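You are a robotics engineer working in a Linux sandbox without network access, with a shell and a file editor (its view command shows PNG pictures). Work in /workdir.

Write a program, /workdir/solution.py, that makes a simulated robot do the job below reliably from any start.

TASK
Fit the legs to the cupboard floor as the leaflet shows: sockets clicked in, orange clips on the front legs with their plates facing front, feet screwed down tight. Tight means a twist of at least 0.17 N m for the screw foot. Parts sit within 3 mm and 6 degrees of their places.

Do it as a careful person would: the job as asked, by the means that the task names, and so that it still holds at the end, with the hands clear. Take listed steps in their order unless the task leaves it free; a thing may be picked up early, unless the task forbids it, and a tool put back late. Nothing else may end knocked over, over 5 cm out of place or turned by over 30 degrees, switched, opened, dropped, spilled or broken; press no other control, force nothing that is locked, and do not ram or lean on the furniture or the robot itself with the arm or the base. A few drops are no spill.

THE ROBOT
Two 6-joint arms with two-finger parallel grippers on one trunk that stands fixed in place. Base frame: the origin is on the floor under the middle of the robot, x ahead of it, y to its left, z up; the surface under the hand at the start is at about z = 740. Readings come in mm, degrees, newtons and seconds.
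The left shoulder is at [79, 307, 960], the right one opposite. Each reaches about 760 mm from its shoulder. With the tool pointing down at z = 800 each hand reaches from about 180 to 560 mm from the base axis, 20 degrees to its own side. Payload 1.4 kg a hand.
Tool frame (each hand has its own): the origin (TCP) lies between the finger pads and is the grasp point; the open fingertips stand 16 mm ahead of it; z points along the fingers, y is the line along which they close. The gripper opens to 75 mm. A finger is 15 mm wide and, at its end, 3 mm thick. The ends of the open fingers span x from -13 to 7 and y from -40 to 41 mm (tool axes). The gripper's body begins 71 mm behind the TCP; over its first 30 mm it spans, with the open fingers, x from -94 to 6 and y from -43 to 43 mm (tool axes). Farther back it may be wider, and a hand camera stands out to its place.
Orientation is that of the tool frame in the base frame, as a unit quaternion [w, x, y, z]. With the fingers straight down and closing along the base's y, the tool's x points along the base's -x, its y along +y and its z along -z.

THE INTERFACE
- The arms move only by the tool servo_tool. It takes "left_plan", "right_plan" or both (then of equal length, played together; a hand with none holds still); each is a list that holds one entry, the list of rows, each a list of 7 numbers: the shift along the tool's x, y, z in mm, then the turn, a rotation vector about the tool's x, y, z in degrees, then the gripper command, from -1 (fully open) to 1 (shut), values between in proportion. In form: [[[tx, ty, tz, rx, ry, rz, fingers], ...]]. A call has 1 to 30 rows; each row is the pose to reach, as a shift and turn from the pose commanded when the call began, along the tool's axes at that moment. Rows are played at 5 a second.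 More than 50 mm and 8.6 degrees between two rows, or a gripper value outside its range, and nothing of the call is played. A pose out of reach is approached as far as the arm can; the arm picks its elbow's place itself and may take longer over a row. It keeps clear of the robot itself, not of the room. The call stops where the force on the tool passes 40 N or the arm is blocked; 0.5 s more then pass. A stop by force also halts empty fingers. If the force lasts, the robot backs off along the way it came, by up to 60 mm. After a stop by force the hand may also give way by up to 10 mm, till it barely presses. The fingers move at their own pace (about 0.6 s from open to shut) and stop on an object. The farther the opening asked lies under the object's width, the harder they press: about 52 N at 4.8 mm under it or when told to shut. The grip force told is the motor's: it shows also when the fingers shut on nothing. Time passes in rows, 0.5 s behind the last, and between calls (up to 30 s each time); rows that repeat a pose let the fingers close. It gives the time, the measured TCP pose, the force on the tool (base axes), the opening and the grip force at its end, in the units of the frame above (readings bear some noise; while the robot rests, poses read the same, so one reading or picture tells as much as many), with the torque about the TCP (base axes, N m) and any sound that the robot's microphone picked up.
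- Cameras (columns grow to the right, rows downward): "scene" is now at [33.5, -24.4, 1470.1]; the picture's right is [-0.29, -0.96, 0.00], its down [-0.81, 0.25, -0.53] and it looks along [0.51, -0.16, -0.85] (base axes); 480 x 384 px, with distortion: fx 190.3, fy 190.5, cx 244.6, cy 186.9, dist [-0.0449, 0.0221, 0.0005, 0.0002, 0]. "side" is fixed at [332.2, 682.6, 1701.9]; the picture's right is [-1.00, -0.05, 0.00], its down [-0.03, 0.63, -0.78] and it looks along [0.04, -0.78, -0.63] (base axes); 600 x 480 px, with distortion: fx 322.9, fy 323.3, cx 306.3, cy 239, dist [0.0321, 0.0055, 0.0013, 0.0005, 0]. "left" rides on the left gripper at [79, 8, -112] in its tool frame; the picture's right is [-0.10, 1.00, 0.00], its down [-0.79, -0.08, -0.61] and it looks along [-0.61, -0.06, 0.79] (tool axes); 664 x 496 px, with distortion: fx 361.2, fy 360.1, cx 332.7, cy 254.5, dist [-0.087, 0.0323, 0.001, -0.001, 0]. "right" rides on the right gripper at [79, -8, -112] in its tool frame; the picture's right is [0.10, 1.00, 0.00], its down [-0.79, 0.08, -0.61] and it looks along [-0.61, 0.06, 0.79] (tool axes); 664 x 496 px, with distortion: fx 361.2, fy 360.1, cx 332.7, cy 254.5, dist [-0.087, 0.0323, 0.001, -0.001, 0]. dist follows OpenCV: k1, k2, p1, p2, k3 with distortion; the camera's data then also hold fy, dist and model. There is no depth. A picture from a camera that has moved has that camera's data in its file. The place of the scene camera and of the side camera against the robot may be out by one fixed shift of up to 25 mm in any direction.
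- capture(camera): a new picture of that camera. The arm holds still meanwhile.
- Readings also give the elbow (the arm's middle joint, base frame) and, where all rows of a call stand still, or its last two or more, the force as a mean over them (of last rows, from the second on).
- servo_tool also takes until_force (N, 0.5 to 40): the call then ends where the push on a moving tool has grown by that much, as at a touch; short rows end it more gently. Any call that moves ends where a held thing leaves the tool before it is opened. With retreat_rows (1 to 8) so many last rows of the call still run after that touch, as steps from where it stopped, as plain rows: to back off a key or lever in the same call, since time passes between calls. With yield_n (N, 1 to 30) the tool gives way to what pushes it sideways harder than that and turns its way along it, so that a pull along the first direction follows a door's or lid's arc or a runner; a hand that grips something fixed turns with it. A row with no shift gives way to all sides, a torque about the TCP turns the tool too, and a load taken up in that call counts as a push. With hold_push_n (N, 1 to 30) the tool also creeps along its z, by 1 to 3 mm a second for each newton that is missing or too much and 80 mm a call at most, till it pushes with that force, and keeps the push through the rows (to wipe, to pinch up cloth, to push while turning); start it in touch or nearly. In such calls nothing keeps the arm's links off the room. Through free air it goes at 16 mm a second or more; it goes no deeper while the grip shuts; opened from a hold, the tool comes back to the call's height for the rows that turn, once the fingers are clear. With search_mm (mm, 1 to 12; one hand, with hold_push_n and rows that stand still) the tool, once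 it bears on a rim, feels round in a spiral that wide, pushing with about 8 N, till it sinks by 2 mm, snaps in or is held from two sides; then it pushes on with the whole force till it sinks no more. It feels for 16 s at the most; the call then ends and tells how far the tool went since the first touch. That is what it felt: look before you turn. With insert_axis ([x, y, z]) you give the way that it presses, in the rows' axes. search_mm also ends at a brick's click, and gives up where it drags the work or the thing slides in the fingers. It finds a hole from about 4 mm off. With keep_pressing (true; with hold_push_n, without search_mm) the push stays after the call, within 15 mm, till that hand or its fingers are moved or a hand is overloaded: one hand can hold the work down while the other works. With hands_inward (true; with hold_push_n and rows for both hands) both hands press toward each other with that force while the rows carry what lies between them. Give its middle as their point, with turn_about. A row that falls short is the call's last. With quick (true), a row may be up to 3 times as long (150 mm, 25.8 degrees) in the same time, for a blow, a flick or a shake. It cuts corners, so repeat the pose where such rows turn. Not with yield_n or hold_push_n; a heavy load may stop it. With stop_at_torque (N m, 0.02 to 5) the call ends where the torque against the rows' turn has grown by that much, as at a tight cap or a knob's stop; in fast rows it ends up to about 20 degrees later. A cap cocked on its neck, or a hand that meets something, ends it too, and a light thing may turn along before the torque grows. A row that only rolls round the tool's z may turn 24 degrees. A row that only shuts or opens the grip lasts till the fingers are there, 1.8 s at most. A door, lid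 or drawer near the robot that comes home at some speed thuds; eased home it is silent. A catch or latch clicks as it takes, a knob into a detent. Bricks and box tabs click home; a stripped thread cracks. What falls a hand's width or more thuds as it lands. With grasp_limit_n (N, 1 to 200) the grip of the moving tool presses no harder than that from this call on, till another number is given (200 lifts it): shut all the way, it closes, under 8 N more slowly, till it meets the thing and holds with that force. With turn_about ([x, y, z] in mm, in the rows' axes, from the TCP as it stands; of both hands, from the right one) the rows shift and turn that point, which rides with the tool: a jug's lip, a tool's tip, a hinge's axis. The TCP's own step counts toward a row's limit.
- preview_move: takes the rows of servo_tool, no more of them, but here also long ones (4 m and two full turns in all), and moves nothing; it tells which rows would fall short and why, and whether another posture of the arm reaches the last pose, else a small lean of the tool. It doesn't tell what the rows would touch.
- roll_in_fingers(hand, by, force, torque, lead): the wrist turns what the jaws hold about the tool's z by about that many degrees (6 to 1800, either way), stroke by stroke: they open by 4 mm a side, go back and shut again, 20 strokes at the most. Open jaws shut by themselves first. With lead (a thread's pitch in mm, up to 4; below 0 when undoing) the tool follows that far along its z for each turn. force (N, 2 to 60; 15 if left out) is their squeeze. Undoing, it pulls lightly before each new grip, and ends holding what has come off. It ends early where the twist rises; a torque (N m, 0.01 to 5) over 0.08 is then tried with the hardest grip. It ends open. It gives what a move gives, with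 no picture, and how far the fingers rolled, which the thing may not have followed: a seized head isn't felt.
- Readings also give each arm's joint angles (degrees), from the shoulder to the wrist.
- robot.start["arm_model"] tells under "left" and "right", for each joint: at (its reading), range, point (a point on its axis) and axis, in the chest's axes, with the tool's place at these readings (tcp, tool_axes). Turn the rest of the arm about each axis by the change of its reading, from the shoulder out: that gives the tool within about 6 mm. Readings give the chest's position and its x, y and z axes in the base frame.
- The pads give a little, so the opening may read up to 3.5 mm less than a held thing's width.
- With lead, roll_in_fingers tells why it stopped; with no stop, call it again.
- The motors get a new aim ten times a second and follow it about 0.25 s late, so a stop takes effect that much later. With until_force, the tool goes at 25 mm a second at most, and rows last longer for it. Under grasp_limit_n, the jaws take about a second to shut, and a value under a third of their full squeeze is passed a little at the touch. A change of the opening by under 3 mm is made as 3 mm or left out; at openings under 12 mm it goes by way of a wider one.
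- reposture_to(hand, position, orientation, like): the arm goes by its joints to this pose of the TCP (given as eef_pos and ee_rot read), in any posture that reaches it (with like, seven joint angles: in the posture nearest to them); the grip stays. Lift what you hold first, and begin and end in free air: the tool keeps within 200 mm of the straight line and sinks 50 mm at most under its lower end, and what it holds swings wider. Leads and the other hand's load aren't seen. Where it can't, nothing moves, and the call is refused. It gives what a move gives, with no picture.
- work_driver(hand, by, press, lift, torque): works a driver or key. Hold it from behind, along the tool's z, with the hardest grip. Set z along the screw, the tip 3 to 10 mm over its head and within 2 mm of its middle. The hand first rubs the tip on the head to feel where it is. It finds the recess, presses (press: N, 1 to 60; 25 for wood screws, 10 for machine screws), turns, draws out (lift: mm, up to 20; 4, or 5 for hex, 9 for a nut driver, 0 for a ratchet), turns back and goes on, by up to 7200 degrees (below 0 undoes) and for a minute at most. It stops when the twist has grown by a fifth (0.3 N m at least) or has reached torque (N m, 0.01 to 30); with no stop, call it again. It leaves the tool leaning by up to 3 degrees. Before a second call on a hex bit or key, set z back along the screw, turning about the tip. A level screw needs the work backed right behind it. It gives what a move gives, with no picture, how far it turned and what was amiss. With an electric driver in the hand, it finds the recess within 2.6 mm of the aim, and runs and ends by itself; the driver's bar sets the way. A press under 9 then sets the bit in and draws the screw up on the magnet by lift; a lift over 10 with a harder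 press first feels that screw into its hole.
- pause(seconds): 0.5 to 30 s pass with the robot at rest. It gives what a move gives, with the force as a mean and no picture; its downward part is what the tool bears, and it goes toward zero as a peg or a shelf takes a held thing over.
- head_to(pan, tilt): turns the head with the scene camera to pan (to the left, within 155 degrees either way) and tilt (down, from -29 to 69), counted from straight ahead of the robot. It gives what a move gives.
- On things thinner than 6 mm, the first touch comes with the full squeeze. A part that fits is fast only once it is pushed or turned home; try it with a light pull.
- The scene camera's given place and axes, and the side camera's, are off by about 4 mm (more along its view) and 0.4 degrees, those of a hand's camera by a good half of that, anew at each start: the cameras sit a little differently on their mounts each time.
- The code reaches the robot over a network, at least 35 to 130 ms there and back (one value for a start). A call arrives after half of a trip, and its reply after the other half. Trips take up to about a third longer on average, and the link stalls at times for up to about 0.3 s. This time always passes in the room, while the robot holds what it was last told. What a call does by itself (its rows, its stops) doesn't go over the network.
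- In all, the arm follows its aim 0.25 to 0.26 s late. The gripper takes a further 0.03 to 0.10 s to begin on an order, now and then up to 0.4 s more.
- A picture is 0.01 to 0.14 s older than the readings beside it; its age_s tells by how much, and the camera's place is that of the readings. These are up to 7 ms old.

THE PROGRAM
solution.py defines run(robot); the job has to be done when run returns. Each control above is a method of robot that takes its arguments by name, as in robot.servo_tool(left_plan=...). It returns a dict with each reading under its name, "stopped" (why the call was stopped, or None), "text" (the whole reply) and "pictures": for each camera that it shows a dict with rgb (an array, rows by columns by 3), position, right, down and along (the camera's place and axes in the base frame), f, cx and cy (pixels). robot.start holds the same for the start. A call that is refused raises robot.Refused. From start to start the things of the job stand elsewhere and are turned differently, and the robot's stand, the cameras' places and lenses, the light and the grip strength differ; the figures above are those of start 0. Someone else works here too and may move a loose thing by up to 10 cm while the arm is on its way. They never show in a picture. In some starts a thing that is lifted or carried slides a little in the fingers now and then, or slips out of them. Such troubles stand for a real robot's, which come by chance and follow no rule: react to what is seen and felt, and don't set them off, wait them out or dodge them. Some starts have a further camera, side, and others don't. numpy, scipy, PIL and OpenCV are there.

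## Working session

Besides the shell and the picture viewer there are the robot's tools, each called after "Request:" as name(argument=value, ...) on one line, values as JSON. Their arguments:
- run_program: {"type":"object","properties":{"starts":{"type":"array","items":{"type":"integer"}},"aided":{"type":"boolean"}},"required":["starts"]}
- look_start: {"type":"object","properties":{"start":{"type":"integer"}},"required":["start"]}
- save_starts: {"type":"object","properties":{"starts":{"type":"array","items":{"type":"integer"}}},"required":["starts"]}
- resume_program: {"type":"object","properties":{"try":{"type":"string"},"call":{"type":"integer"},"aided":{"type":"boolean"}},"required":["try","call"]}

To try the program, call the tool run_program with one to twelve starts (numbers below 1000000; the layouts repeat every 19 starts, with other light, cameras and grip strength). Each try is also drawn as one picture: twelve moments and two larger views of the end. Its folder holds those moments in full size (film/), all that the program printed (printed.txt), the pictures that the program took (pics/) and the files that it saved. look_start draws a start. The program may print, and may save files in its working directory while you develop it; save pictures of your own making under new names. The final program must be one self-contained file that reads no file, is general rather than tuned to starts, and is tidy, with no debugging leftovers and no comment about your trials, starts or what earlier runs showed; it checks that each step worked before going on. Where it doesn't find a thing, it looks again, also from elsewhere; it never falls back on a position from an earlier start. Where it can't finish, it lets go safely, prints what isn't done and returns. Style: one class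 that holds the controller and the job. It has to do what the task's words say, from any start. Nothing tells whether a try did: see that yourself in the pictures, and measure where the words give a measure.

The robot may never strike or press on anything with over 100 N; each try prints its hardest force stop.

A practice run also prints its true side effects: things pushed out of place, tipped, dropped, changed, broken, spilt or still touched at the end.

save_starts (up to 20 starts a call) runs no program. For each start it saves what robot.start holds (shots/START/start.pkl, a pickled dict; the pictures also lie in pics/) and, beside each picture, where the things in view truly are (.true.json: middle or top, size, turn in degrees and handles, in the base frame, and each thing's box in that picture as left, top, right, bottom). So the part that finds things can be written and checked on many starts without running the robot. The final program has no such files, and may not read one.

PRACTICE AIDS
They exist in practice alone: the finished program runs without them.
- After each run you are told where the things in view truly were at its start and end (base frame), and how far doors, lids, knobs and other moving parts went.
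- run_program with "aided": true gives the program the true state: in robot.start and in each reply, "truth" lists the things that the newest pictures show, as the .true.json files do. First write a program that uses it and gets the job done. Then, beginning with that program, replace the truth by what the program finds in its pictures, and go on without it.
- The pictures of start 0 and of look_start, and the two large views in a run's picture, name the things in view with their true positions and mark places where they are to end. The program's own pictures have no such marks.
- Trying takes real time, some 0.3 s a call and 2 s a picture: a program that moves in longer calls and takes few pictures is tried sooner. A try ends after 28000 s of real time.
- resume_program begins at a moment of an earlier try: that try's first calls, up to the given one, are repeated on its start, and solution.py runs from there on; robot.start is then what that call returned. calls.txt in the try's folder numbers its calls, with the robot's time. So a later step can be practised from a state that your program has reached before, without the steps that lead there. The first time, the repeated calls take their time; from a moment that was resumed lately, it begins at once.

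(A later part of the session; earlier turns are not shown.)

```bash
    edge = (ring[:, None] + shares * sides[:, None]).reshape(-1, 3)
    outward = np.repeat(np.cross(sides, [0, 0, 1]) / np.linalg.norm(sides, axis=1, keepdims=True), 7, 0)
    cells = np.stack(np.meshgrid(xs, ys, [0.0], indexing="ij"), -1)
    score = np.zeros((len(yaws), len(xs), len(ys)))
    for i, yaw in enumerate(yaws):
        inside, outside = (apply(upright(0, 0, 0, yaw) @ frame, edge + d * outward) + cells for d in (-11, 13))
        total, count = np.sum([probe_contrast(v, "white", inside, outside) for v in views], 0)
        score[i] = total / (count + 0.5 * len(edge))
    peaks = np.argwhere((score == maximum_filter(score, 5)) & (score > 0.05))
    return [(xs[i], ys[j], yaws[k]) for k, i, j in sorted(peaks, key=lambda p: -score[tuple(p)])[:number]]
'''
s=s.replace("    at = np.where(inside[..., None], np.rint(pixels), 0).astype(int)\n","    at = np.clip(np.rint(pixels), 0, view.size - 1).astype(int)\n")
open('/workdir/src/c_vision.py','w').write(s)
E
cat > src/d_robot.py <<'E'
# ---------------------------------------------------------------- the controller

# What is learnt about each arm: joint offsets, base shift and lean, camera mount, joint flex, joint play.
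OFFSET, BASE, MOUNT, FLEX, PLAY = slice(0, 6), slice(6, 11), slice(11, 17), slice(17, 21), slice(21, 27)
ARM_STATE = {"left": slice(0, 27), "right": slice(27, 54)}
FLOOR_STATE = slice(54, 57)
ARM_MEAN = np.r_[np.zeros(17), 0.04, 0.03, 0.65, 1.0, np.zeros(6)]
PLAY_SPREAD = 0.12
ARM_SPREAD = np.r_[1, 1, 1, 2.5, 2.5, 2.5, 7, 7, 5, 0.3, 0.4, 3, 2.5, 3, 0.3, 0.3, 0.3,
                   0.02, 0.05, 0.2, 0.3, [PLAY_SPREAD] * 6]
HEADINGS = np.arange(-180, 180, 7.5)
PITCHES = np.arange(-10, 56, 5.0)
LEANS = np.array([[tool_pose((0, 0, 0), h, p) @ shift(*-PAD) for p in PITCHES] for h in HEADINGS])


class LegFitter:
    """Fits sockets, legs, clips and feet to the cupboard floor, guided by the hand cameras."""

    def __init__(self, robot):
        self.robot = robot
        self.now = dict(robot.start)
        self.mount = {}
        for hand in SIDE:
            picture = robot.start["pictures"][hand]
            axes = Rotation.from_matrix(np.c_[picture["right"], picture["down"], picture["along"]])
            self.mount[hand] = inverse(self.reading(hand)) @ pose(axes.as_matrix(), picture["position"])
        self.state = np.r_[ARM_MEAN, ARM_MEAN, 0, 0, 0]
        self.spread = np.diag(np.r_[ARM_SPREAD, ARM_SPREAD, 15, 15, 4] ** 2)
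        self.looked_at = {hand: self.joints(hand) for hand in SIDE}
        self.fingers = {hand: -1.0 for hand in SIDE}
        self.held = {hand: None for hand in SIDE}
        self.parts = []
        self.floor_known = False
        self.leaflet = None

    # ------------------------------------------------------------ where the hands truly are

    def reading(self, hand):
        w, x, y, z = self.now[hand + "_ee_rot"]
        return pose(Rotation.from_quat([x, y, z, w]).as_matrix(), self.now[hand + "_eef_pos"])

    def joints(self, hand):
        joints = arm_joints(hand, self.reading(hand))
        return np.delete(self.now[hand + "_joint angles"], 2) if np.isnan(joints).any() else joints

    def opening(self, hand):
        return self.now[hand + "_gripper_width"]

    def arm_errors(self, hand, joints, state):
        """What the joints truly stand at beyond their readings, and the true place of the arm's base."""
        own = state[ARM_STATE[hand]]
        flex = np.r_[0, own[FLEX], 0] * gravity_torques(hand, arm_frames(hand, joints))
        play = own[PLAY] * np.exp(-np.abs(joints - self.looked_at[hand]) / 3)
        foot = shift(60, -300 * SIDE[hand], 960)
        return own[OFFSET] + flex + play, foot @ from_step(np.r_[own[BASE], 0]) @ inverse(foot)

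    def tool(self, hand, joints=None, state=None):
        joints = self.joints(hand) if joints is None else joints
        errors, base = self.arm_errors(hand, joints, self.state if state is None else state)
        return base @ arm_frames(hand, joints + errors)[-1]

    def joints_for(self, hand, tool):
        """The joint readings at which the tool truly has this pose."""
        joints = arm_joints(hand, tool)
        for _ in range(2):
            errors, base = self.arm_errors(hand, np.nan_to_num(joints, nan=45), self.state)
            joints = arm_joints(hand, inverse(base) @ tool) - errors
        return joints

    def room(self, hand, tools):
        """Roughly how many degrees the joints have left at true tool poses."""
        errors, base = self.arm_errors(hand, np.array([0.0, 40, 70, 50, 90, 0]), self.state)
        joints = arm_joints(hand, inverse(base) @ tools)
        stretch = joints[..., 2] - JOINT_LOW[2]
        joints = joints - errors
        room = np.minimum(np.minimum(joints - JOINT_LOW, JOINT_HIGH - joints).min(-1), stretch)
        return np.nan_to_num(room, nan=-90)

    def camera_mount(self, hand, state):
        return from_step(state[ARM_STATE[hand]][MOUNT]) @ self.mount[hand]

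    def floor(self, state=None):
        x, y, yaw = (self.state if state is None else state)[FLOOR_STATE]
        return upright(x, y, FLOOR_TOP, yaw)

    def seat(self, name, corner):
        return self.floor() @ shift(*CORNERS[corner], KINDS[name].seat)

    def pose_of(self, part):
        return part.pose if part.corner is None else self.seat(part.name, part.corner) @ part.pose

    def ground_height(self, places):
        local = (np.asarray(places)[..., :2] - self.floor()[:2, 3]) @ self.floor()[:2, :2]
        return np.where(np.all(np.abs(local) < FLOOR_HALF, -1), FLOOR_TOP, TABLE)

    def loose(self, name=None):
        return [p for p in self.parts if p.corner is None and name in (None, p.name) and not self.in_hand(p)]

    def in_hand(self, part):
        return any(part is held for held in self.held.values())

    def fitted(self, name, corner):
        return next((p for p in self.parts if p.name == name and p.corner == corner), None)

    # ------------------------------------------------------------ looking

    def photograph(self, hand):
        view = make_view(self.robot.capture(camera=hand)["pictures"][hand])
        view.hand, view.joints, view.opening = hand, self.joints(hand), self.opening(hand)
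        view.ground_height = self.ground_height
        self.forget_play(view)
        self.aim(view)
        return view

    def forget_play(self, view):
        """The play in a joint is new once the joint has moved."""
        kept = np.ones(len(self.state))
        kept[ARM_STATE[view.hand]][PLAY] = np.exp(-np.abs(view.joints - self.looked_at[view.hand]) / 3)
        self.state *= kept
        self.spread = self.spread * np.outer(kept, kept) + np.diag((1 - kept ** 2) * PLAY_SPREAD ** 2)
        self.looked_at[view.hand] = view.joints

    def aim(self, view):
        """Sets a view's camera pose and gripper mask from what is known now."""
        mount = self.camera_mount(view.hand, self.state)
        view.camera = self.tool(view.hand, view.joints) @ mount
        view.from_world, view.from_tool = inverse(view.camera), inverse(mount)
        view.gripper = paint(view, view.gripper * 0, gripper_solids(view.opening), view.from_tool, 3)

    def mask(self, view, ignore=()):
        """The gripper and the known parts, but for those to ignore."""
        mask = view.gripper.copy()
        for part in self.parts:
            if not any(part is other for other in ignore):
                solids = KINDS[part.name].shape.solids + KINDS[part.name].extras
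                if part is self.held[view.hand]:
                    paint(view, mask, solids, view.from_tool @ part.grasp, 4)
                elif not self.in_hand(part):
                    paint(view, mask, solids, view.from_world @ self.pose_of(part), 3)
        return mask

    def measure(self, view, shape, predict, mask, reaches, slide=0):
        """Fits a shape whose camera-frame pose is predict(state); gives the fit and what it teaches."""
        expected = predict(self.state)
        slopes = np.stack([to_step(inverse(expected) @ predict(self.state + d)) if np.any(d * self.spread.diagonal())
                           else np.zeros(6) for d in 1e-3 * np.eye(len(self.state))], 1) / 1e-3
        covariance = slopes @ self.spread @ slopes.T + np.diag([0.01] * 3 + [0.0004] * 3)
        start = to_step(inverse(expected) @ slide_shape(view, shape, expected, mask, slide)[1]) if slide else None
        fit = fit_shape(view, shape, lambda x: expected @ from_step(x), covariance, mask, start, reaches)
        gain = self.spread @ slopes.T @ np.linalg.inv(covariance)
        fit.surprise = np.sqrt(fit.x @ np.linalg.solve(covariance, fit.x))
        fit.state = self.state + gain @ fit.x
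        fit.spread = self.spread - gain @ (covariance - fit.covariance) @ gain.T
        return fit

    def learn(self, view, fit):
        self.state, self.spread = fit.state, (fit.spread + fit.spread.T) / 2
        self.aim(view)

    def see_fingers(self, view):
        """Learns how the camera sits on the gripper from the open fingers."""
        mask = view.gripper * 0
        mask[290:] = 1
        fit = self.measure(view, make_shape("dark", finger_solids(view.opening)),
                           lambda state: inverse(self.camera_mount(view.hand, state)), mask, (9, 6, 4, 3, 2.5), 22)
        if fit.support > 0.7:
            self.learn(view, fit)
        return fit.support > 0.7

    def floor_shape(self):
        """The floor with its free holes and the black parts fitted so far, which are also returned."""
        shape, shown = make_shape("dark", [], [], [rectangle(*FLOOR_HALF, 0)]), []
        for corner, (x, y) in enumerate(CORNERS):
            socket, leg = self.fitted("socket", corner), self.fitted("leg", corner)
            if socket is None:
                shape.ground += [circle(4.3, 0, 12)[::-1] + peg + [x, y, 0] for peg in PEGS]
            for part in filter(None, (socket, leg)):
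                kind = KINDS[part.name]
                placed = shift(x, y, kind.seat) @ part.pose
                shape.solids += [apply(placed, solid) for solid in kind.shape.solids]
                shape.marks += [apply(placed, mark) for mark in kind.shape.marks if leg is None]
                shown.append(part)
        return shape, shown

    def fit_floor(self, view, reaches):
        shape, shown = self.floor_shape()
        return self.measure(view, shape, lambda state: inverse(
            self.tool(view.hand, view.joints, state) @ self.camera_mount(view.hand, state)) @ self.floor(state),
            self.mask(view, shown), reaches)

    def loosen_floor(self, mm, degrees):
        self.spread[FLOOR_STATE, FLOOR_STATE] += np.diag([mm, mm, degrees]) ** 2

    def see_floor(self, view):
        """Corrects the arm and the floor from a view. True if the floor was seen where it is held to be."""
        fit = self.fit_floor(view, (7, 5, 3, 2.5))
        if fit.support < 0.7 or fit.surprise > 4.5:
            before = self.spread.copy()
            self.loosen_floor(4, 1.5)
            fit = max(fit, self.fit_floor(view, (22, 16, 11, 7, 5, 3, 2.5)), key=lambda f: f.support)
            self.spread = before
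        if fit.support < 0.6 or fit.count < 60:
            return False
        self.learn(view, fit)
        return True

    def search_floor(self, view):
        """Looks for the floor anywhere in a view."""
        before = self.state.copy(), self.spread.copy()
        if self.floor_known:
            x, y, yaw = self.state[FLOOR_STATE]
            span = np.arange(-130, 131, 10.0)
            grid = x + span, y + span, yaw + np.arange(-40, 41, 5.0)
        else:
            grid = np.arange(260, 600, 12.0), np.arange(-260, 260, 12.0), np.arange(-180, 0, 6.0)
        fits = []
        for place in sheet_candidates([view], rectangle(*FLOOR_HALF, 0), shift(z=FLOOR_TOP), *grid, 5):
            self.state[FLOOR_STATE] = place
            self.loosen_floor(15, 4)
            fits.append(self.fit_floor(view, (24, 18, 13, 9, 7, 5, 3, 2.5)))
            self.state, self.spread = before[0].copy(), before[1].copy()
        best = max(fits, key=lambda f: f.support * min(f.count, 250), default=None)
        if best is None or best.support < 0.72 or best.count < 120:
            return False
        self.learn(view, best)
        self.floor_known = True
        return True

    def front_evidence(self, view):
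        """How much darker the floor is where the word FRONT should be than at the opposite edge."""
        ink = []
        for side in (-1, 1):
            spots = box(np.arange(-40, 41, 2), side * np.arange(68, 112, 2), [0])
            pixels = project(view, apply(view.from_world @ self.floor(), spots))
            grey = sample(view.grey, pixels[usable(view, view.gripper, pixels)])
            if len(grey) < 0.6 * len(spots):
                ink.append(0.07)
            else:
                ink.append(min(np.mean(grey < 0.7 * np.percentile(grey, 80)), 0.14))
        return ink[0] - ink[1]

    def locate(self, view, name, guess, mask, reach, any_yaw=True):
        """Fits a part that stands near the guessed pose."""
        kind = KINDS[name]
        yaws = np.arange(0, kind.period, 15.0) if any_yaw and kind.period else [0.0]
        slid = [slide_shape(view, kind.shape, view.from_world @ guess @ upright(0, 0, 0, yaw), mask, reach)
                for yaw in yaws]
        fits = []
        for _, to_camera in sorted(slid, key=lambda s: -s[0])[:3]:
            found = view.camera @ to_camera
            middle, eye = apply(found, [0, 0, kind.height / 2]), view.camera[:3, 3]
            x, y, _ = eye + (middle - eye) * (guess[2, 3] + kind.height / 2 - eye[2]) / (middle[2] - eye[2])
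            base = view.from_world @ upright(x, y, guess[2, 3], yaw_of(found))
            spread = [8, 8, 1.0, 0.3, 0.3, 15 if kind.period else 0.01]
            fits.append(fit_shape(view, kind.shape, lambda s: base @ from_step(s), np.diag(spread) ** 2, mask))
        fit = max(fits, key=lambda f: f.support)
        found = view.camera @ fit.to_camera
        fit.pose = upright(*found[:3, 3], yaw_of(found))
        fit.share = fit.count / max(len(outline(view, kind.shape, fit.to_camera, mask * 0)[0]), 1)
        return fit

    def find_parts(self, views, name, number, xs, ys):
        """Adds up to so many parts of a kind that the views show and that are not known yet."""
        kind, found = KINDS[name], []
        for spot in part_candidates(views, kind, xs, ys, number + 6):
            others = [p for p in self.parts if not self.in_hand(p)]
            if any(np.hypot(*(self.pose_of(p) [:2, 3] - spot[:2])) < 25 for p in others):
                continue
            sights = []
            for view in views:
                pixels = project(view, apply(view.from_world, np.concatenate(kind.shape.solids) + spot))
                if usable(view, view.gripper, pixels).mean() > 0.85:
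                    sights.append((np.linalg.norm(view.camera[:3, 3] - spot), view))
            fits = [self.locate(view, name, upright(*spot), view.gripper, 8)
                    for _, view in sorted(sights, key=lambda s: s[0])[:3]]
            fits = [f for f in fits if f.count >= 20 and np.hypot(*(f.pose[:2, 3] - spot[:2])) < 15]
            if fits:
                best = max(fits, key=lambda f: f.support)
                found.append((np.mean([best.support] + [f.support for f in fits]), best.pose))
        added = []
        for support, place in sorted(found, key=lambda f: -f[0]):
            apart = all(np.hypot(*(p.pose - place)[:2, 3]) > 30 for p in added)
            if support > 0.62 and apart and len(added) < number:
                added.append(Record(name=name, pose=upright(*place[:2, 3], self.ground_height(place[:2, 3]), yaw_of(place)),
                                    corner=None, grasp=None, failures=0, support=support))
        self.parts += added
        return added

    def find_leaflet(self, views):
        x, y, _ = self.state[FLOOR_STATE]
        ring = rectangle(148, LEAFLET_HALF, 0) + [148, 0, 0]
        frame = pose(turn(1, LEAFLET_LEAN - 90), (0, 0, TABLE))
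        found = sheet_candidates(views, ring, frame, x + np.arange(130, 400, 10.0), y + np.arange(-200, 201, 14.0),
                                 np.arange(-20, 21, 4.0), 1)
        self.leaflet = upright(*found[0][:2], TABLE, found[0][2]) if found else None

    # ------------------------------------------------------------ keeping clear

    def clearance(self, points, ignore=(), ground=True):
        """Distance from sets of world points (..., n, 3) to the nearest known obstacle."""
        def to_box(local, low, high):
            gaps = np.maximum(low - local, local - high)
            return np.linalg.norm(np.maximum(gaps, 0), axis=-1) + np.minimum(gaps.max(-1), 0)

        gaps = [to_box(points, np.array([-200, -470, 812]), np.array([164, 470, 884])) - 4]
        if ground:
            gaps.append(points[..., 2] - TABLE)
            gaps.append(to_box(apply(inverse(self.floor()), points), -np.r_[FLOOR_HALF, 30], np.r_[FLOOR_HALF, 0]))
        if self.leaflet is not None:
            local = apply(inverse(self.leaflet @ pose(turn(1, LEAFLET_LEAN))), points)
            gaps.append(to_box(local, np.array([0, -LEAFLET_HALF, 0]), np.array([150, LEAFLET_HALF, 300])) - 6)
        for part in self.parts:
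            if self.in_hand(part) or any(part is other for other in ignore):
                continue
            x, y, z = self.pose_of(part)[:3, 3]
            distance = np.hypot(points[..., 0] - x, points[..., 1] - y)
            for radius, top in KINDS[part.name].tiers:
                across, over = distance - radius, points[..., 2] - z - top
                gaps.append(np.hypot(np.maximum(across, 0), np.maximum(over, 0)) + np.minimum(np.maximum(across, over), 0))
        return np.min([g.min(-1) for g in gaps], 0)

    def load_points(self, hand):
        """Points over the hand and what it holds, in the tool's frame."""
        points, part = gripper_points(max(self.opening(hand), 37.5 * (1 - self.fingers[hand]))), self.held[hand]
        if part is not None:
            kind = KINDS[part.name]
            rings = [circle(radius, z, 10) for radius, top in kind.tiers for z in (0, top / 2, top)]
            points = np.r_[points, apply(part.grasp, np.concatenate(rings))]
        return points

    def raised(self, hand, tool, height):
        """Joints for the tool lifted to a height, drawn in or leant as far as the arm needs for that."""
        outward = tool[:2, 3] - [60, -300 * SIDE[hand]]
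        outward /= np.linalg.norm(outward)
        options = []
        for back, lean in sorted(itertools.product(range(0, 200, 20), range(0, 41, 5)), key=lambda o: o[0] + 4 * o[1]):
            leant = from_step([0, 0, 0, outward[1] * lean, -outward[0] * lean, 0])[:3, :3] @ tool[:3, :3]
            options.append(pose(leant, np.r_[tool[:2, 3] - back * outward, max(height, tool[2, 3])]))
        good = np.flatnonzero(self.room(hand, np.array(options)) > 3)
        return self.joints_for(hand, options[good[0]]) if len(good) else None

    def route(self, hand, goal):
        """Joint readings along a clear way to the goal, or None."""
        start, first, last = self.tool(hand), self.joints(hand), self.joints_for(hand, goal)
        if np.isnan(last).any():
            return None
        points, best = self.load_points(hand), (-np.inf, None)
        ends = self.clearance(np.array([apply(start, points), apply(goal, points)]))
        for height in [0] + list(range(800, 1001, 25)):
            if 0 < height < min(start[2, 3], goal[2, 3]) + 10:
                continue
            stops = [first] + [self.raised(hand, end, height) for end in (start, goal) if end[2, 3] < height] + [last]
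            if any(stop is None or np.isnan(stop).any() for stop in stops):
                continue
            way = [first]
            for a, b in zip(stops, stops[1:]):
                length = np.linalg.norm((arm_frames(hand, a)[-1] - arm_frames(hand, b)[-1])[:3, 3])
                way += list(np.linspace(a, b, int(max(length / 12, np.abs(b - a).max() / 3)) + 2)[1:])
            placed = np.array([apply(self.tool(hand, joints), points) for joints in way])
            moved = [np.linalg.norm(placed - placed[i], axis=-1).min(-1) for i in (0, -1)]
            needed = np.minimum(18, np.minimum(ends[0] - 2 + 0.15 * moved[0], ends[1] - 2 + 0.15 * moved[1]))
            spare = (self.clearance(placed) - needed).min()
            if spare > 0:
                return way
            best = max(best, (spare, way), key=lambda option: option[0])
        return best[1] if best[0] > -8 else None

    # ------------------------------------------------------------ moving

    def servo(self, hand, steps, **options):
        rows = [[float(v) for v in step] + [self.fingers[hand]] for step in steps]
        reply = self.robot.servo_tool(**{hand + "_plan": [rows]}, **options)
        self.now.update(reply)
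        return reply

    def follow(self, hand, way, stride=32.0, **options):
        """Plays a fine list of joint readings in rows of at most stride mm. False if it was stopped."""
        poses, rows = [self.reading(hand)] + [arm_frames(hand, joints)[-1] for joints in way], []
        last = poses[0]
        for here, following in zip(poses[1:], poses[2:] + [None]):
            step = None if following is None else to_step(inverse(last) @ following)
            if step is None or np.linalg.norm(step[:3]) > stride or np.linalg.norm(step[3:]) > 8:
                pieces = int(np.max(np.linalg.norm(to_step(inverse(last) @ here).reshape(2, 3), axis=1) / [45, 8])) + 1
                rows += [between(last, here, (i + 1) / pieces) for i in range(pieces)]
                last = here
        origin = poses[0]
        while rows:
            count = 1
            while count < min(len(rows), 30) and np.linalg.norm(to_step(inverse(origin) @ rows[count])[3:]) < 60:
                count += 1
            if self.servo(hand, [to_step(inverse(origin) @ row) for row in rows[:count]], **options)["stopped"]:
                return False
            origin, rows = rows[count - 1], rows[count:]
        return True

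    def travel(self, hand, goal):
        """Goes to a true tool pose clear of everything known, the other arm out of the way."""
        for _ in range(2):
            way = self.route(hand, goal)
            if way is None:
                return False
            self.follow(hand, way)
            miss = to_step(inverse(goal) @ self.tool(hand))
            if np.linalg.norm(miss[:3]) < 8 and np.linalg.norm(miss[3:]) < 4:
                return True
        return False

    def line(self, hand, goal, stride=12.0, **options):
        """Goes straight to a nearby true tool pose."""
        start = self.tool(hand)
        size = np.linalg.norm(to_step(inverse(start) @ goal).reshape(2, 3), axis=1)
        count = int(max(size[0] / stride, size[1] / 6)) + 1
        way = [self.joints_for(hand, between(start, goal, (i + 1) / count)) for i in range(count)]
        return not np.isnan(way).any() and self.follow(hand, way, stride, **options)

    def settle(self, hand, goal, point=PAD, mm=0.7, degrees=0.7, tries=6):
        """Goes to a nearby pose and corrects for the joints' friction, judged at a tool point."""
        for _ in range(tries):
            self.line(hand, goal)
            here = self.tool(hand)
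            miss = (apply(goal, point) - apply(here, point)) * [1, 1, 0.5]
            if np.linalg.norm(miss) < mm and np.linalg.norm(to_step(inverse(goal) @ here)[3:]) < degrees:
                return True
        return np.linalg.norm(miss) < 4 * mm

    def set_fingers(self, hand, opening, **options):
        self.fingers[hand] = float(np.clip(1 - opening / 37.5, -1, 1))
        return self.servo(hand, [np.zeros(6)], **options)

    def park(self, hand):
        goal = tool_pose((270, -400 * SIDE[hand], 970), -25 * SIDE[hand], 0)
        return np.linalg.norm((goal - self.tool(hand))[:3, 3]) < 20 or self.travel(hand, goal)

    def take_turn(self, hand):
        """Sends the other arm out of this one's way."""
        return self.park("left" if hand == "right" else "right")

    # ------------------------------------------------------------ the survey

    def look_from(self, hand, position, heading, pitch):
        """A view from a pose given as for the right hand; the left takes its mirror image."""
        x, y, z = position
        goal = tool_pose((x, y * SIDE[hand], z), heading * SIDE[hand], pitch)
        joints = self.raised(hand, goal, z)
        if joints is not None:
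            self.travel(hand, self.tool(hand, joints))
        return self.photograph(hand)

    def survey(self):
        """Learns the arms' errors on the floor's holes and finds all the parts."""
        views, front = [], 0.0
        for hand in SIDE:
            self.park(hand)
        for hand in SIDE:
            self.take_turn(hand)
            fingers_seen = learnt = False
            for position, heading, pitch in FLOOR_VIEWS + BENCH_VIEWS:
                view = self.look_from(hand, position, heading, pitch)
                fingers_seen = fingers_seen or self.see_fingers(view)
                if learnt and self.see_floor(view) or not learnt and self.search_floor(view):
                    learnt = True
                    front += self.front_evidence(view)
                views.append(view)
        if not self.floor_known:
            return False
        if front < 0:
            self.state[FLOOR_STATE.stop - 1] += 180
        for view in views:
            self.aim(view)
        self.find_leaflet(views)
        for name in ("leg", "socket", "clip", "foot"):
            self.find_parts(views, name, KINDS[name].count, *BENCH_GRID)
        return True


FLOOR_VIEWS = [((330, -110, 1000), 25, 5), ((320, -60, 960), 75, 5), ((340, -130, 950), -15, 15), ((430, -80, 940), 20, 30)]
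BENCH_VIEWS = [((470, -260, 950), 5, 25), ((320, -330, 990), 0, 0), ((270, -330, 980), -75, 0), ((260, -270, 980), 80, 0)]
BENCH_GRID = np.arange(165, 760, 4.0), np.arange(-500, 520, 4.0)
E
sed -i 's/seat=-10, travel=10, hover=25,/seat=-10, travel=10, hover=25, extras=[box((-20, 20), (-20, 20), (0, 10))],/; s/seat=5, travel=20, hover=32,/seat=5, travel=20, hover=32, extras=[],/; s/seat=41, travel=56, hover=14,/seat=41, travel=56, hover=14, extras=[],/; s/seat=77, travel=20, hover=14,/seat=77, travel=20, hover=14, extras=[turned((17, 0), (17, 24))],/' src/b_parts.py
cat > dev/harness.py <<'E'
# development wrapper: logs calls, records replies, replays them offline
import os,sys,pickle,glob,time,traceback
import numpy as np
from PIL import Image
np.set_printoptions(precision=1,suppress=True,linewidth=200)
LOG=[None]
def log(*a):
    if LOG[0] is None: LOG[0]=open('log.txt','a',buffering=1)
    print(*a,file=LOG[0])
def strip(o):
    o=dict(o); o['pictures']={k:{a:b for a,b in p.items() if a!='rgb'} for k,p in o.get('pictures',{}).items()}; return o
STD=('clock','left_','right_','chest','head','right joints','left joints')
class Rec:
    def __init__(s,r):
        s.r=r; s.start=r.start; s.Refused=r.Refused; s.n=0; s.truth=r.start.get('truth'); s.f=open('calls.pkl','wb'); s.pics=0
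        pickle.dump(('start',{},dict(r.start)),s.f)
    def __getattr__(s,name):
        def call(**k):
            try: o=getattr(s.r,name)(**k)
            except s.Refused as e:
                log('REFUSED',name,e); pickle.dump((name,k,str(e)),s.f); s.f.flush(); raise
            s.n+=1; s.truth=o.get('truth',s.truth); pickle.dump((name,k,strip(o)),s.f); s.f.flush(); note(s,name,k,o); return o
        return call
def note(s,name,k,o):
    if name=='capture': s.pics+=1; return
    extra=[l for l in o['text'].split('\n') if not l.startswith(STD) and not l.startswith('truth')]
    opts={a:(np.round(b,2).tolist() if isinstance(b,(list,float)) else b) for a,b in k.items() if not a.endswith('plan')}
    if extra or opts or o['stopped']:
        h='left' if 'left_plan' in k or k.get('hand')=='left' else 'right'
        log(f'  #{s.n} t={o.get("clock")}',name[:5],h[0],opts,'F',o.get(h+'_contact_force'),'Tz',o.get(h+'_ft_torque',[0]*3)[2],'w',o.get(h+'_gripper_width'),o.get(h+'_grasp_force'),'|',' '.join(extra)[:300])
class Replay:
    class Refused(Exception): pass
    class End(BaseException): pass
    def __init__(s,d,upto=10**9):
        s.f=open(d+'/calls.pkl','rb'); s.start=pickle.load(s.f)[2]; s.n=0; s.truth=s.start.get('truth'); s.upto=upto
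        s.files=sorted((p for p in glob.glob(d+'/pics/*.png') if int(os.path.basename(p).split('_')[0])>0),key=lambda p:int(os.path.basename(p).split('_')[0])); s.pics=0
    def __getattr__(s,name):
        def call(**k):
            while True:
                try: n,k0,o=pickle.load(s.f)
                except EOFError: raise s.End()
                if not isinstance(o,str): s.n+=1
                if s.n>s.upto: raise s.End()
                if n==name: break
                print('replay diverged at',s.n,n,name); raise s.End()
            if isinstance(o,str): raise s.Refused(o)
            for c in o['pictures']: o['pictures'][c]['rgb']=np.array(Image.open(s.files[s.pics]).convert('RGB'))
            s.truth=o.get('truth',s.truth); note(s,name,k,o); return o
        return call
def source():
    return '\n\n'.join(open(f).read() for f in sorted(glob.glob('/workdir/src/[a-z]_*.py')))
def rundir(run,st='*'): return glob.glob(f'/workdir/runs/{int(run):03d}_start{st}')[0]
E
cat > dev/instr.py <<'E'
# logging of the perception steps (development only)
def _wrap(name,after):
    f=getattr(LegFitter,name)
    def g(self,*a,**k):
        t=time.process_time(); r=f(self,*a,**k); after(self,r,time.process_time()-t,*a,**k); return r
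    setattr(LegFitter,name,g)
_wrap('measure',lambda s,r,t,view,shape,*a,**k: log(f'   measure p{s.robot.pics} {view.hand[0]} sup {r.support:.2f} n {r.count} surprise {r.surprise:.1f}',r.x,f'{t:.1f}s'))
_wrap('find_parts',lambda s,r,t,views,name,*a: log('found',name,[(p.pose[:2,3].round().tolist(),round(yaw_of(p.pose)),round(float(p.support),2)) for p in r],f'{t:.1f}s'))
_wrap('find_leaflet',lambda s,r,t,*a: log('leaflet',None if s.leaflet is None else (apply(s.leaflet,[96,0,0]),yaw_of(s.leaflet)-90),[(x['centre'],x['yaw']) for x in s.robot.truth or [] if 'legs leaflet' in x['name']],f'{t:.1f}s'))
_wrap('travel',lambda s,r,t,hand,goal: r or log('TRAVEL FAILED',hand,goal[:3,3],s.tool(hand)[:3,3]))
_wrap('survey',lambda s,r,t: log('survey',r,'floor',s.state[FLOOR_STATE],'\n',s.state[:21],'\n',s.state[27:48],f'{t:.1f}s'))
E
cat > dev/mk.sh <<'E'
#!/bin/bash
# build a development solution.py from the sources and an experiment file
cd /workdir
{ echo "import sys; sys.path.insert(0,'/workdir/dev')"; echo "from harness import *"; for f in src/[a-z]_*.py; do cat $f; echo; echo; done; cat dev/instr.py; cat $1; } > solution.py
python3 -m py_compile solution.py
E
chmod +x dev/mk.sh
cat > dev/x1.py <<'E'
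def run(robot):
    f=LegFitter(Rec(robot)); f.survey()
E
dev/mk.sh dev/x1.py
```

```text
(no output)
```

Request:
run_program(starts=[13], aided=true)

```text
start 13: the program ran to its end; ended at 59 s after 44 calls; force stops 0; side effects: none; picture: runs/008_start13/film.png
truly, at the start (base frame, mm): cupboard floor middle [429.0, -76.0, 749.0], turned -92.0 degrees; cabinet leg middle [230.0, -224.0, 786.0], turned -139.0 degrees; cabinet leg middle [235.0, -157.0, 786.0], turned -72.0 degrees; cabinet leg middle [356.0, -287.0, 786.0], turned -94.0 degrees; cabinet leg middle [527.0, -314.0, 786.0], turned -83.0 degrees; plinth clip middle [270.0, -315.0, 748.0], turned -56.0 degrees; plinth clip middle [422.0, -294.0, 748.0], turned -127.0 degrees; leg socket middle [244.0, 159.0, 757.0], turned -42.0 degrees; screw foot middle [252.0, 251.0, 756.0], turned -167.0 degrees; leg socket middle [350.0, 171.0, 757.0], turned -100.0 degrees; screw foot middle [362.0, 263.0, 756.0], turned -168.0 degrees; leg socket middle [443.0, 153.0, 757.0], turned -84.0 degrees; screw foot middle [550.0, 260.0, 756.0], turned -58.0 degrees; leg socket middle [528.0, 154.0, 757.0], turned -62.0 degrees; screw foot middle [442.0, 262.0, 756.0], turned 62.0 degrees; star knob middle [336.0, 440.0, 832.0], turned -90.0 degrees
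truly, at the end (base frame, mm): cupboard floor middle [429.0, -76.0, 749.0], turned -92.0 degrees; cabinet leg middle [230.0, -224.0, 786.0], turned -139.0 degrees; cabinet leg middle [235.0, -157.0, 786.0], turned -72.0 degrees; cabinet leg middle [356.0, -287.0, 786.0], turned -94.0 degrees; cabinet leg middle [527.0, -314.0, 786.0], turned -83.0 degrees; plinth clip middle [270.0, -315.0, 748.0], turned -56.0 degrees; plinth clip middle [422.0, -294.0, 748.0], turned -127.0 degrees; leg socket middle [244.0, 159.0, 757.0], turned -42.0 degrees; screw foot middle [252.0, 251.0, 756.0], turned -167.0 degrees; leg socket middle [350.0, 171.0, 757.0], turned -100.0 degrees; screw foot middle [362.0, 263.0, 756.0], turned -168.0 degrees; leg socket middle [443.0, 153.0, 757.0], turned -84.0 degrees; screw foot middle [550.0, 260.0, 756.0], turned -58.0 degrees; leg socket middle [528.0, 154.0, 757.0], turned -62.0 degrees; screw foot middle [442.0, 262.0, 756.0], turned 62.0 degrees; star knob middle [336.0, 440.0, 832.0], turned -90.0 degrees
```

```bash
cd /workdir; cat runs/008*/log.txt
```

```text
   measure p1 r sup 0.88 n 149 surprise 1.0 [ 0.1  0.3  0.5 -0.1  0.3 -0. ] 0.0s
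   measure p1 r sup 0.74 n 434 surprise 1.3 [-7.7 -7.3 -1.6  0.6 -1.8 -1.7] 0.0s
   measure p1 r sup 0.42 n 428 surprise 4.4 [ 6.9  1.2 14.6 -4.6 -1.6 -1.8] 0.0s
   measure p1 r sup 0.37 n 408 surprise 1.4 [ 0.4  2.3  8.4  1.6  0.5 -1.7] 0.0s
   measure p1 r sup 0.43 n 423 surprise 5.6 [13.8  2.4 23.6  8.2  1.6 -2.5] 0.0s
   measure p1 r sup 0.32 n 428 surprise 4.3 [-10.3  -6.2   9.    0.7  -7.3  -1.8] 0.0s
   measure p2 r sup 0.84 n 354 surprise 2.3 [-3.3 -1.7 -0.  -0.1  0.3  0.3] 0.0s
   measure p3 r sup 0.70 n 428 surprise 1.3 [ 1.   1.3  0.  -0.   0.  -0.2] 0.0s
   measure p3 r sup 0.76 n 433 surprise 1.5 [ 1.   5.5 -0.1 -0.1  0.  -0.2] 0.0s
   measure p4 r sup 0.83 n 330 surprise 4.6 [-2.  -7.2 -0.4 -0.7  0.2  0.4] 0.0s
   measure p4 r sup 0.82 n 330 surprise 2.0 [-2.9 -7.8 -0.7 -0.3 -0.   0.2] 0.0s
   measure p5 r sup 0.74 n 246 surprise 3.6 [ 2.7 -5.9 -3.7 -0.7 -0.3  0.1] 0.0s
   measure p6 r sup 0.81 n 307 surprise 4.8 [ 0.1 -5.2 -0.1 -0.1 -0.1 -0.2] 0.0s
   measure p6 r sup 0.80 n 307 surprise 1.9 [ 0.1 -5.1 -0.2  0.1 -0.2 -0.3] 0.0s
   measure p7 r sup 0.99 n 95 surprise 1.5 [ 0.3  2.5  1.6  0.3  0.  -0.2] 0.0s
   measure p8 r sup 0.76 n 245 surprise 1.9 [-1.5 -1.9  0.3 -0.1  0.1  0.2] 0.0s
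   measure p9 l sup 0.91 n 134 surprise 1.5 [-0.5 -1.3 -3.7  0.   0.2  0.1] 0.0s
   measure p9 l sup 0.79 n 341 surprise 2.0 [-12.3  -7.4  10.    1.2  -2.1  -2.4] 0.0s
   measure p9 l sup 0.47 n 373 surprise 1.6 [-7.9  0.9  8.8  0.8 -2.1 -2.5] 0.0s
   measure p9 l sup 0.45 n 315 surprise 2.9 [-23.   -4.6   2.4   2.4   4.2  -1.6] 0.0s
   measure p9 l sup 0.42 n 306 surprise 2.0 [-18.2  -6.   12.1   1.1  -1.8  -2.4] 0.0s
   measure p9 l sup 0.44 n 292 surprise 5.2 [ -3.2  -7.5 -17.9  -9.5  -4.5  -0. ] 0.0s
   measure p10 l sup 0.77 n 399 surprise 3.1 [ 1.5 -7.2  1.6 -0.1 -0.4 -0.2] 0.0s
   measure p11 l sup 0.74 n 269 surprise 6.3 [-1.9  6.6 -3.8 -0.3  0.3  0.3] 0.0s
   measure p11 l sup 0.75 n 269 surprise 3.5 [-1.9  7.1 -3.6 -0.6  0.1  0.3] 0.0s
   measure p12 l sup 0.83 n 335 surprise 4.5 [ 2.2 -7.8  0.  -0.7 -0.4 -0.5] 0.0s
   measure p13 l sup 0.72 n 226 surprise 3.4 [-5.7 -2.2 -5.5 -0.2  0.6 -0. ] 0.0s
   measure p14 l sup 0.77 n 216 surprise 1.7 [ 2.1 -3.5 -1.1 -0.2 -0.1 -0.2] 0.0s
   measure p15 l sup 0.00 n 0 surprise 0.0 [0. 0. 0. 0. 0. 0.] 0.0s
   measure p15 l sup 0.00 n 0 surprise 0.0 [0. 0. 0. 0. 0. 0.] 0.0s
   measure p16 l sup 0.70 n 83 surprise 2.4 [ 3.  -2.   1.8 -0.1 -0.3 -0.2] 0.0s
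   measure p16 l sup 0.81 n 84 surprise 2.7 [ 0.9 -5.7  4.1  0.4 -0.2  0.2] 0.0s
leaflet (array([749.9,  -6.8, 740. ]), np.float64(-98.0)) [] 0.5s
found leg [([525.0, -309.0], 10, 0.97), ([355.0, -283.0], -3, 0.94), ([233.0, -155.0], 34, 0.84)] 1.6s
found socket [([349.0, 172.0], 81, 0.95), ([442.0, 154.0], 7, 0.87), ([528.0, 156.0], 28, 0.82), ([239.0, 160.0], 49, 0.82)] 1.1s
found clip [([428.0, -296.0], -127, 0.88), ([274.0, -308.0], -55, 0.76)] 2.1s
found foot [([545.0, 265.0], 0, 1.0), ([437.0, 264.0], 0, 0.97), ([247.0, 254.0], 0, 0.94), ([360.0, 266.0], 0, 0.92)] 0.9s
survey True floor [424.8 -73.4 -91.6] 
 [-0.5  0.1  0.5  1.8  0.5 -2.8  4.1 -3.6 -0.6  0.3 -0.9  0.5  1.5  3.7  0.3 -0.1  0.3  0.   0.   0.5  0.9] 
 [-0.2 -0.   1.2 -1.2 -2.  -0.3 -2.4  1.3  2.5  0.2 -0.8 -0.  -0.4 -0.5 -0.  -0.2 -0.1  0.   0.   0.5  1. ] 8.1s
```

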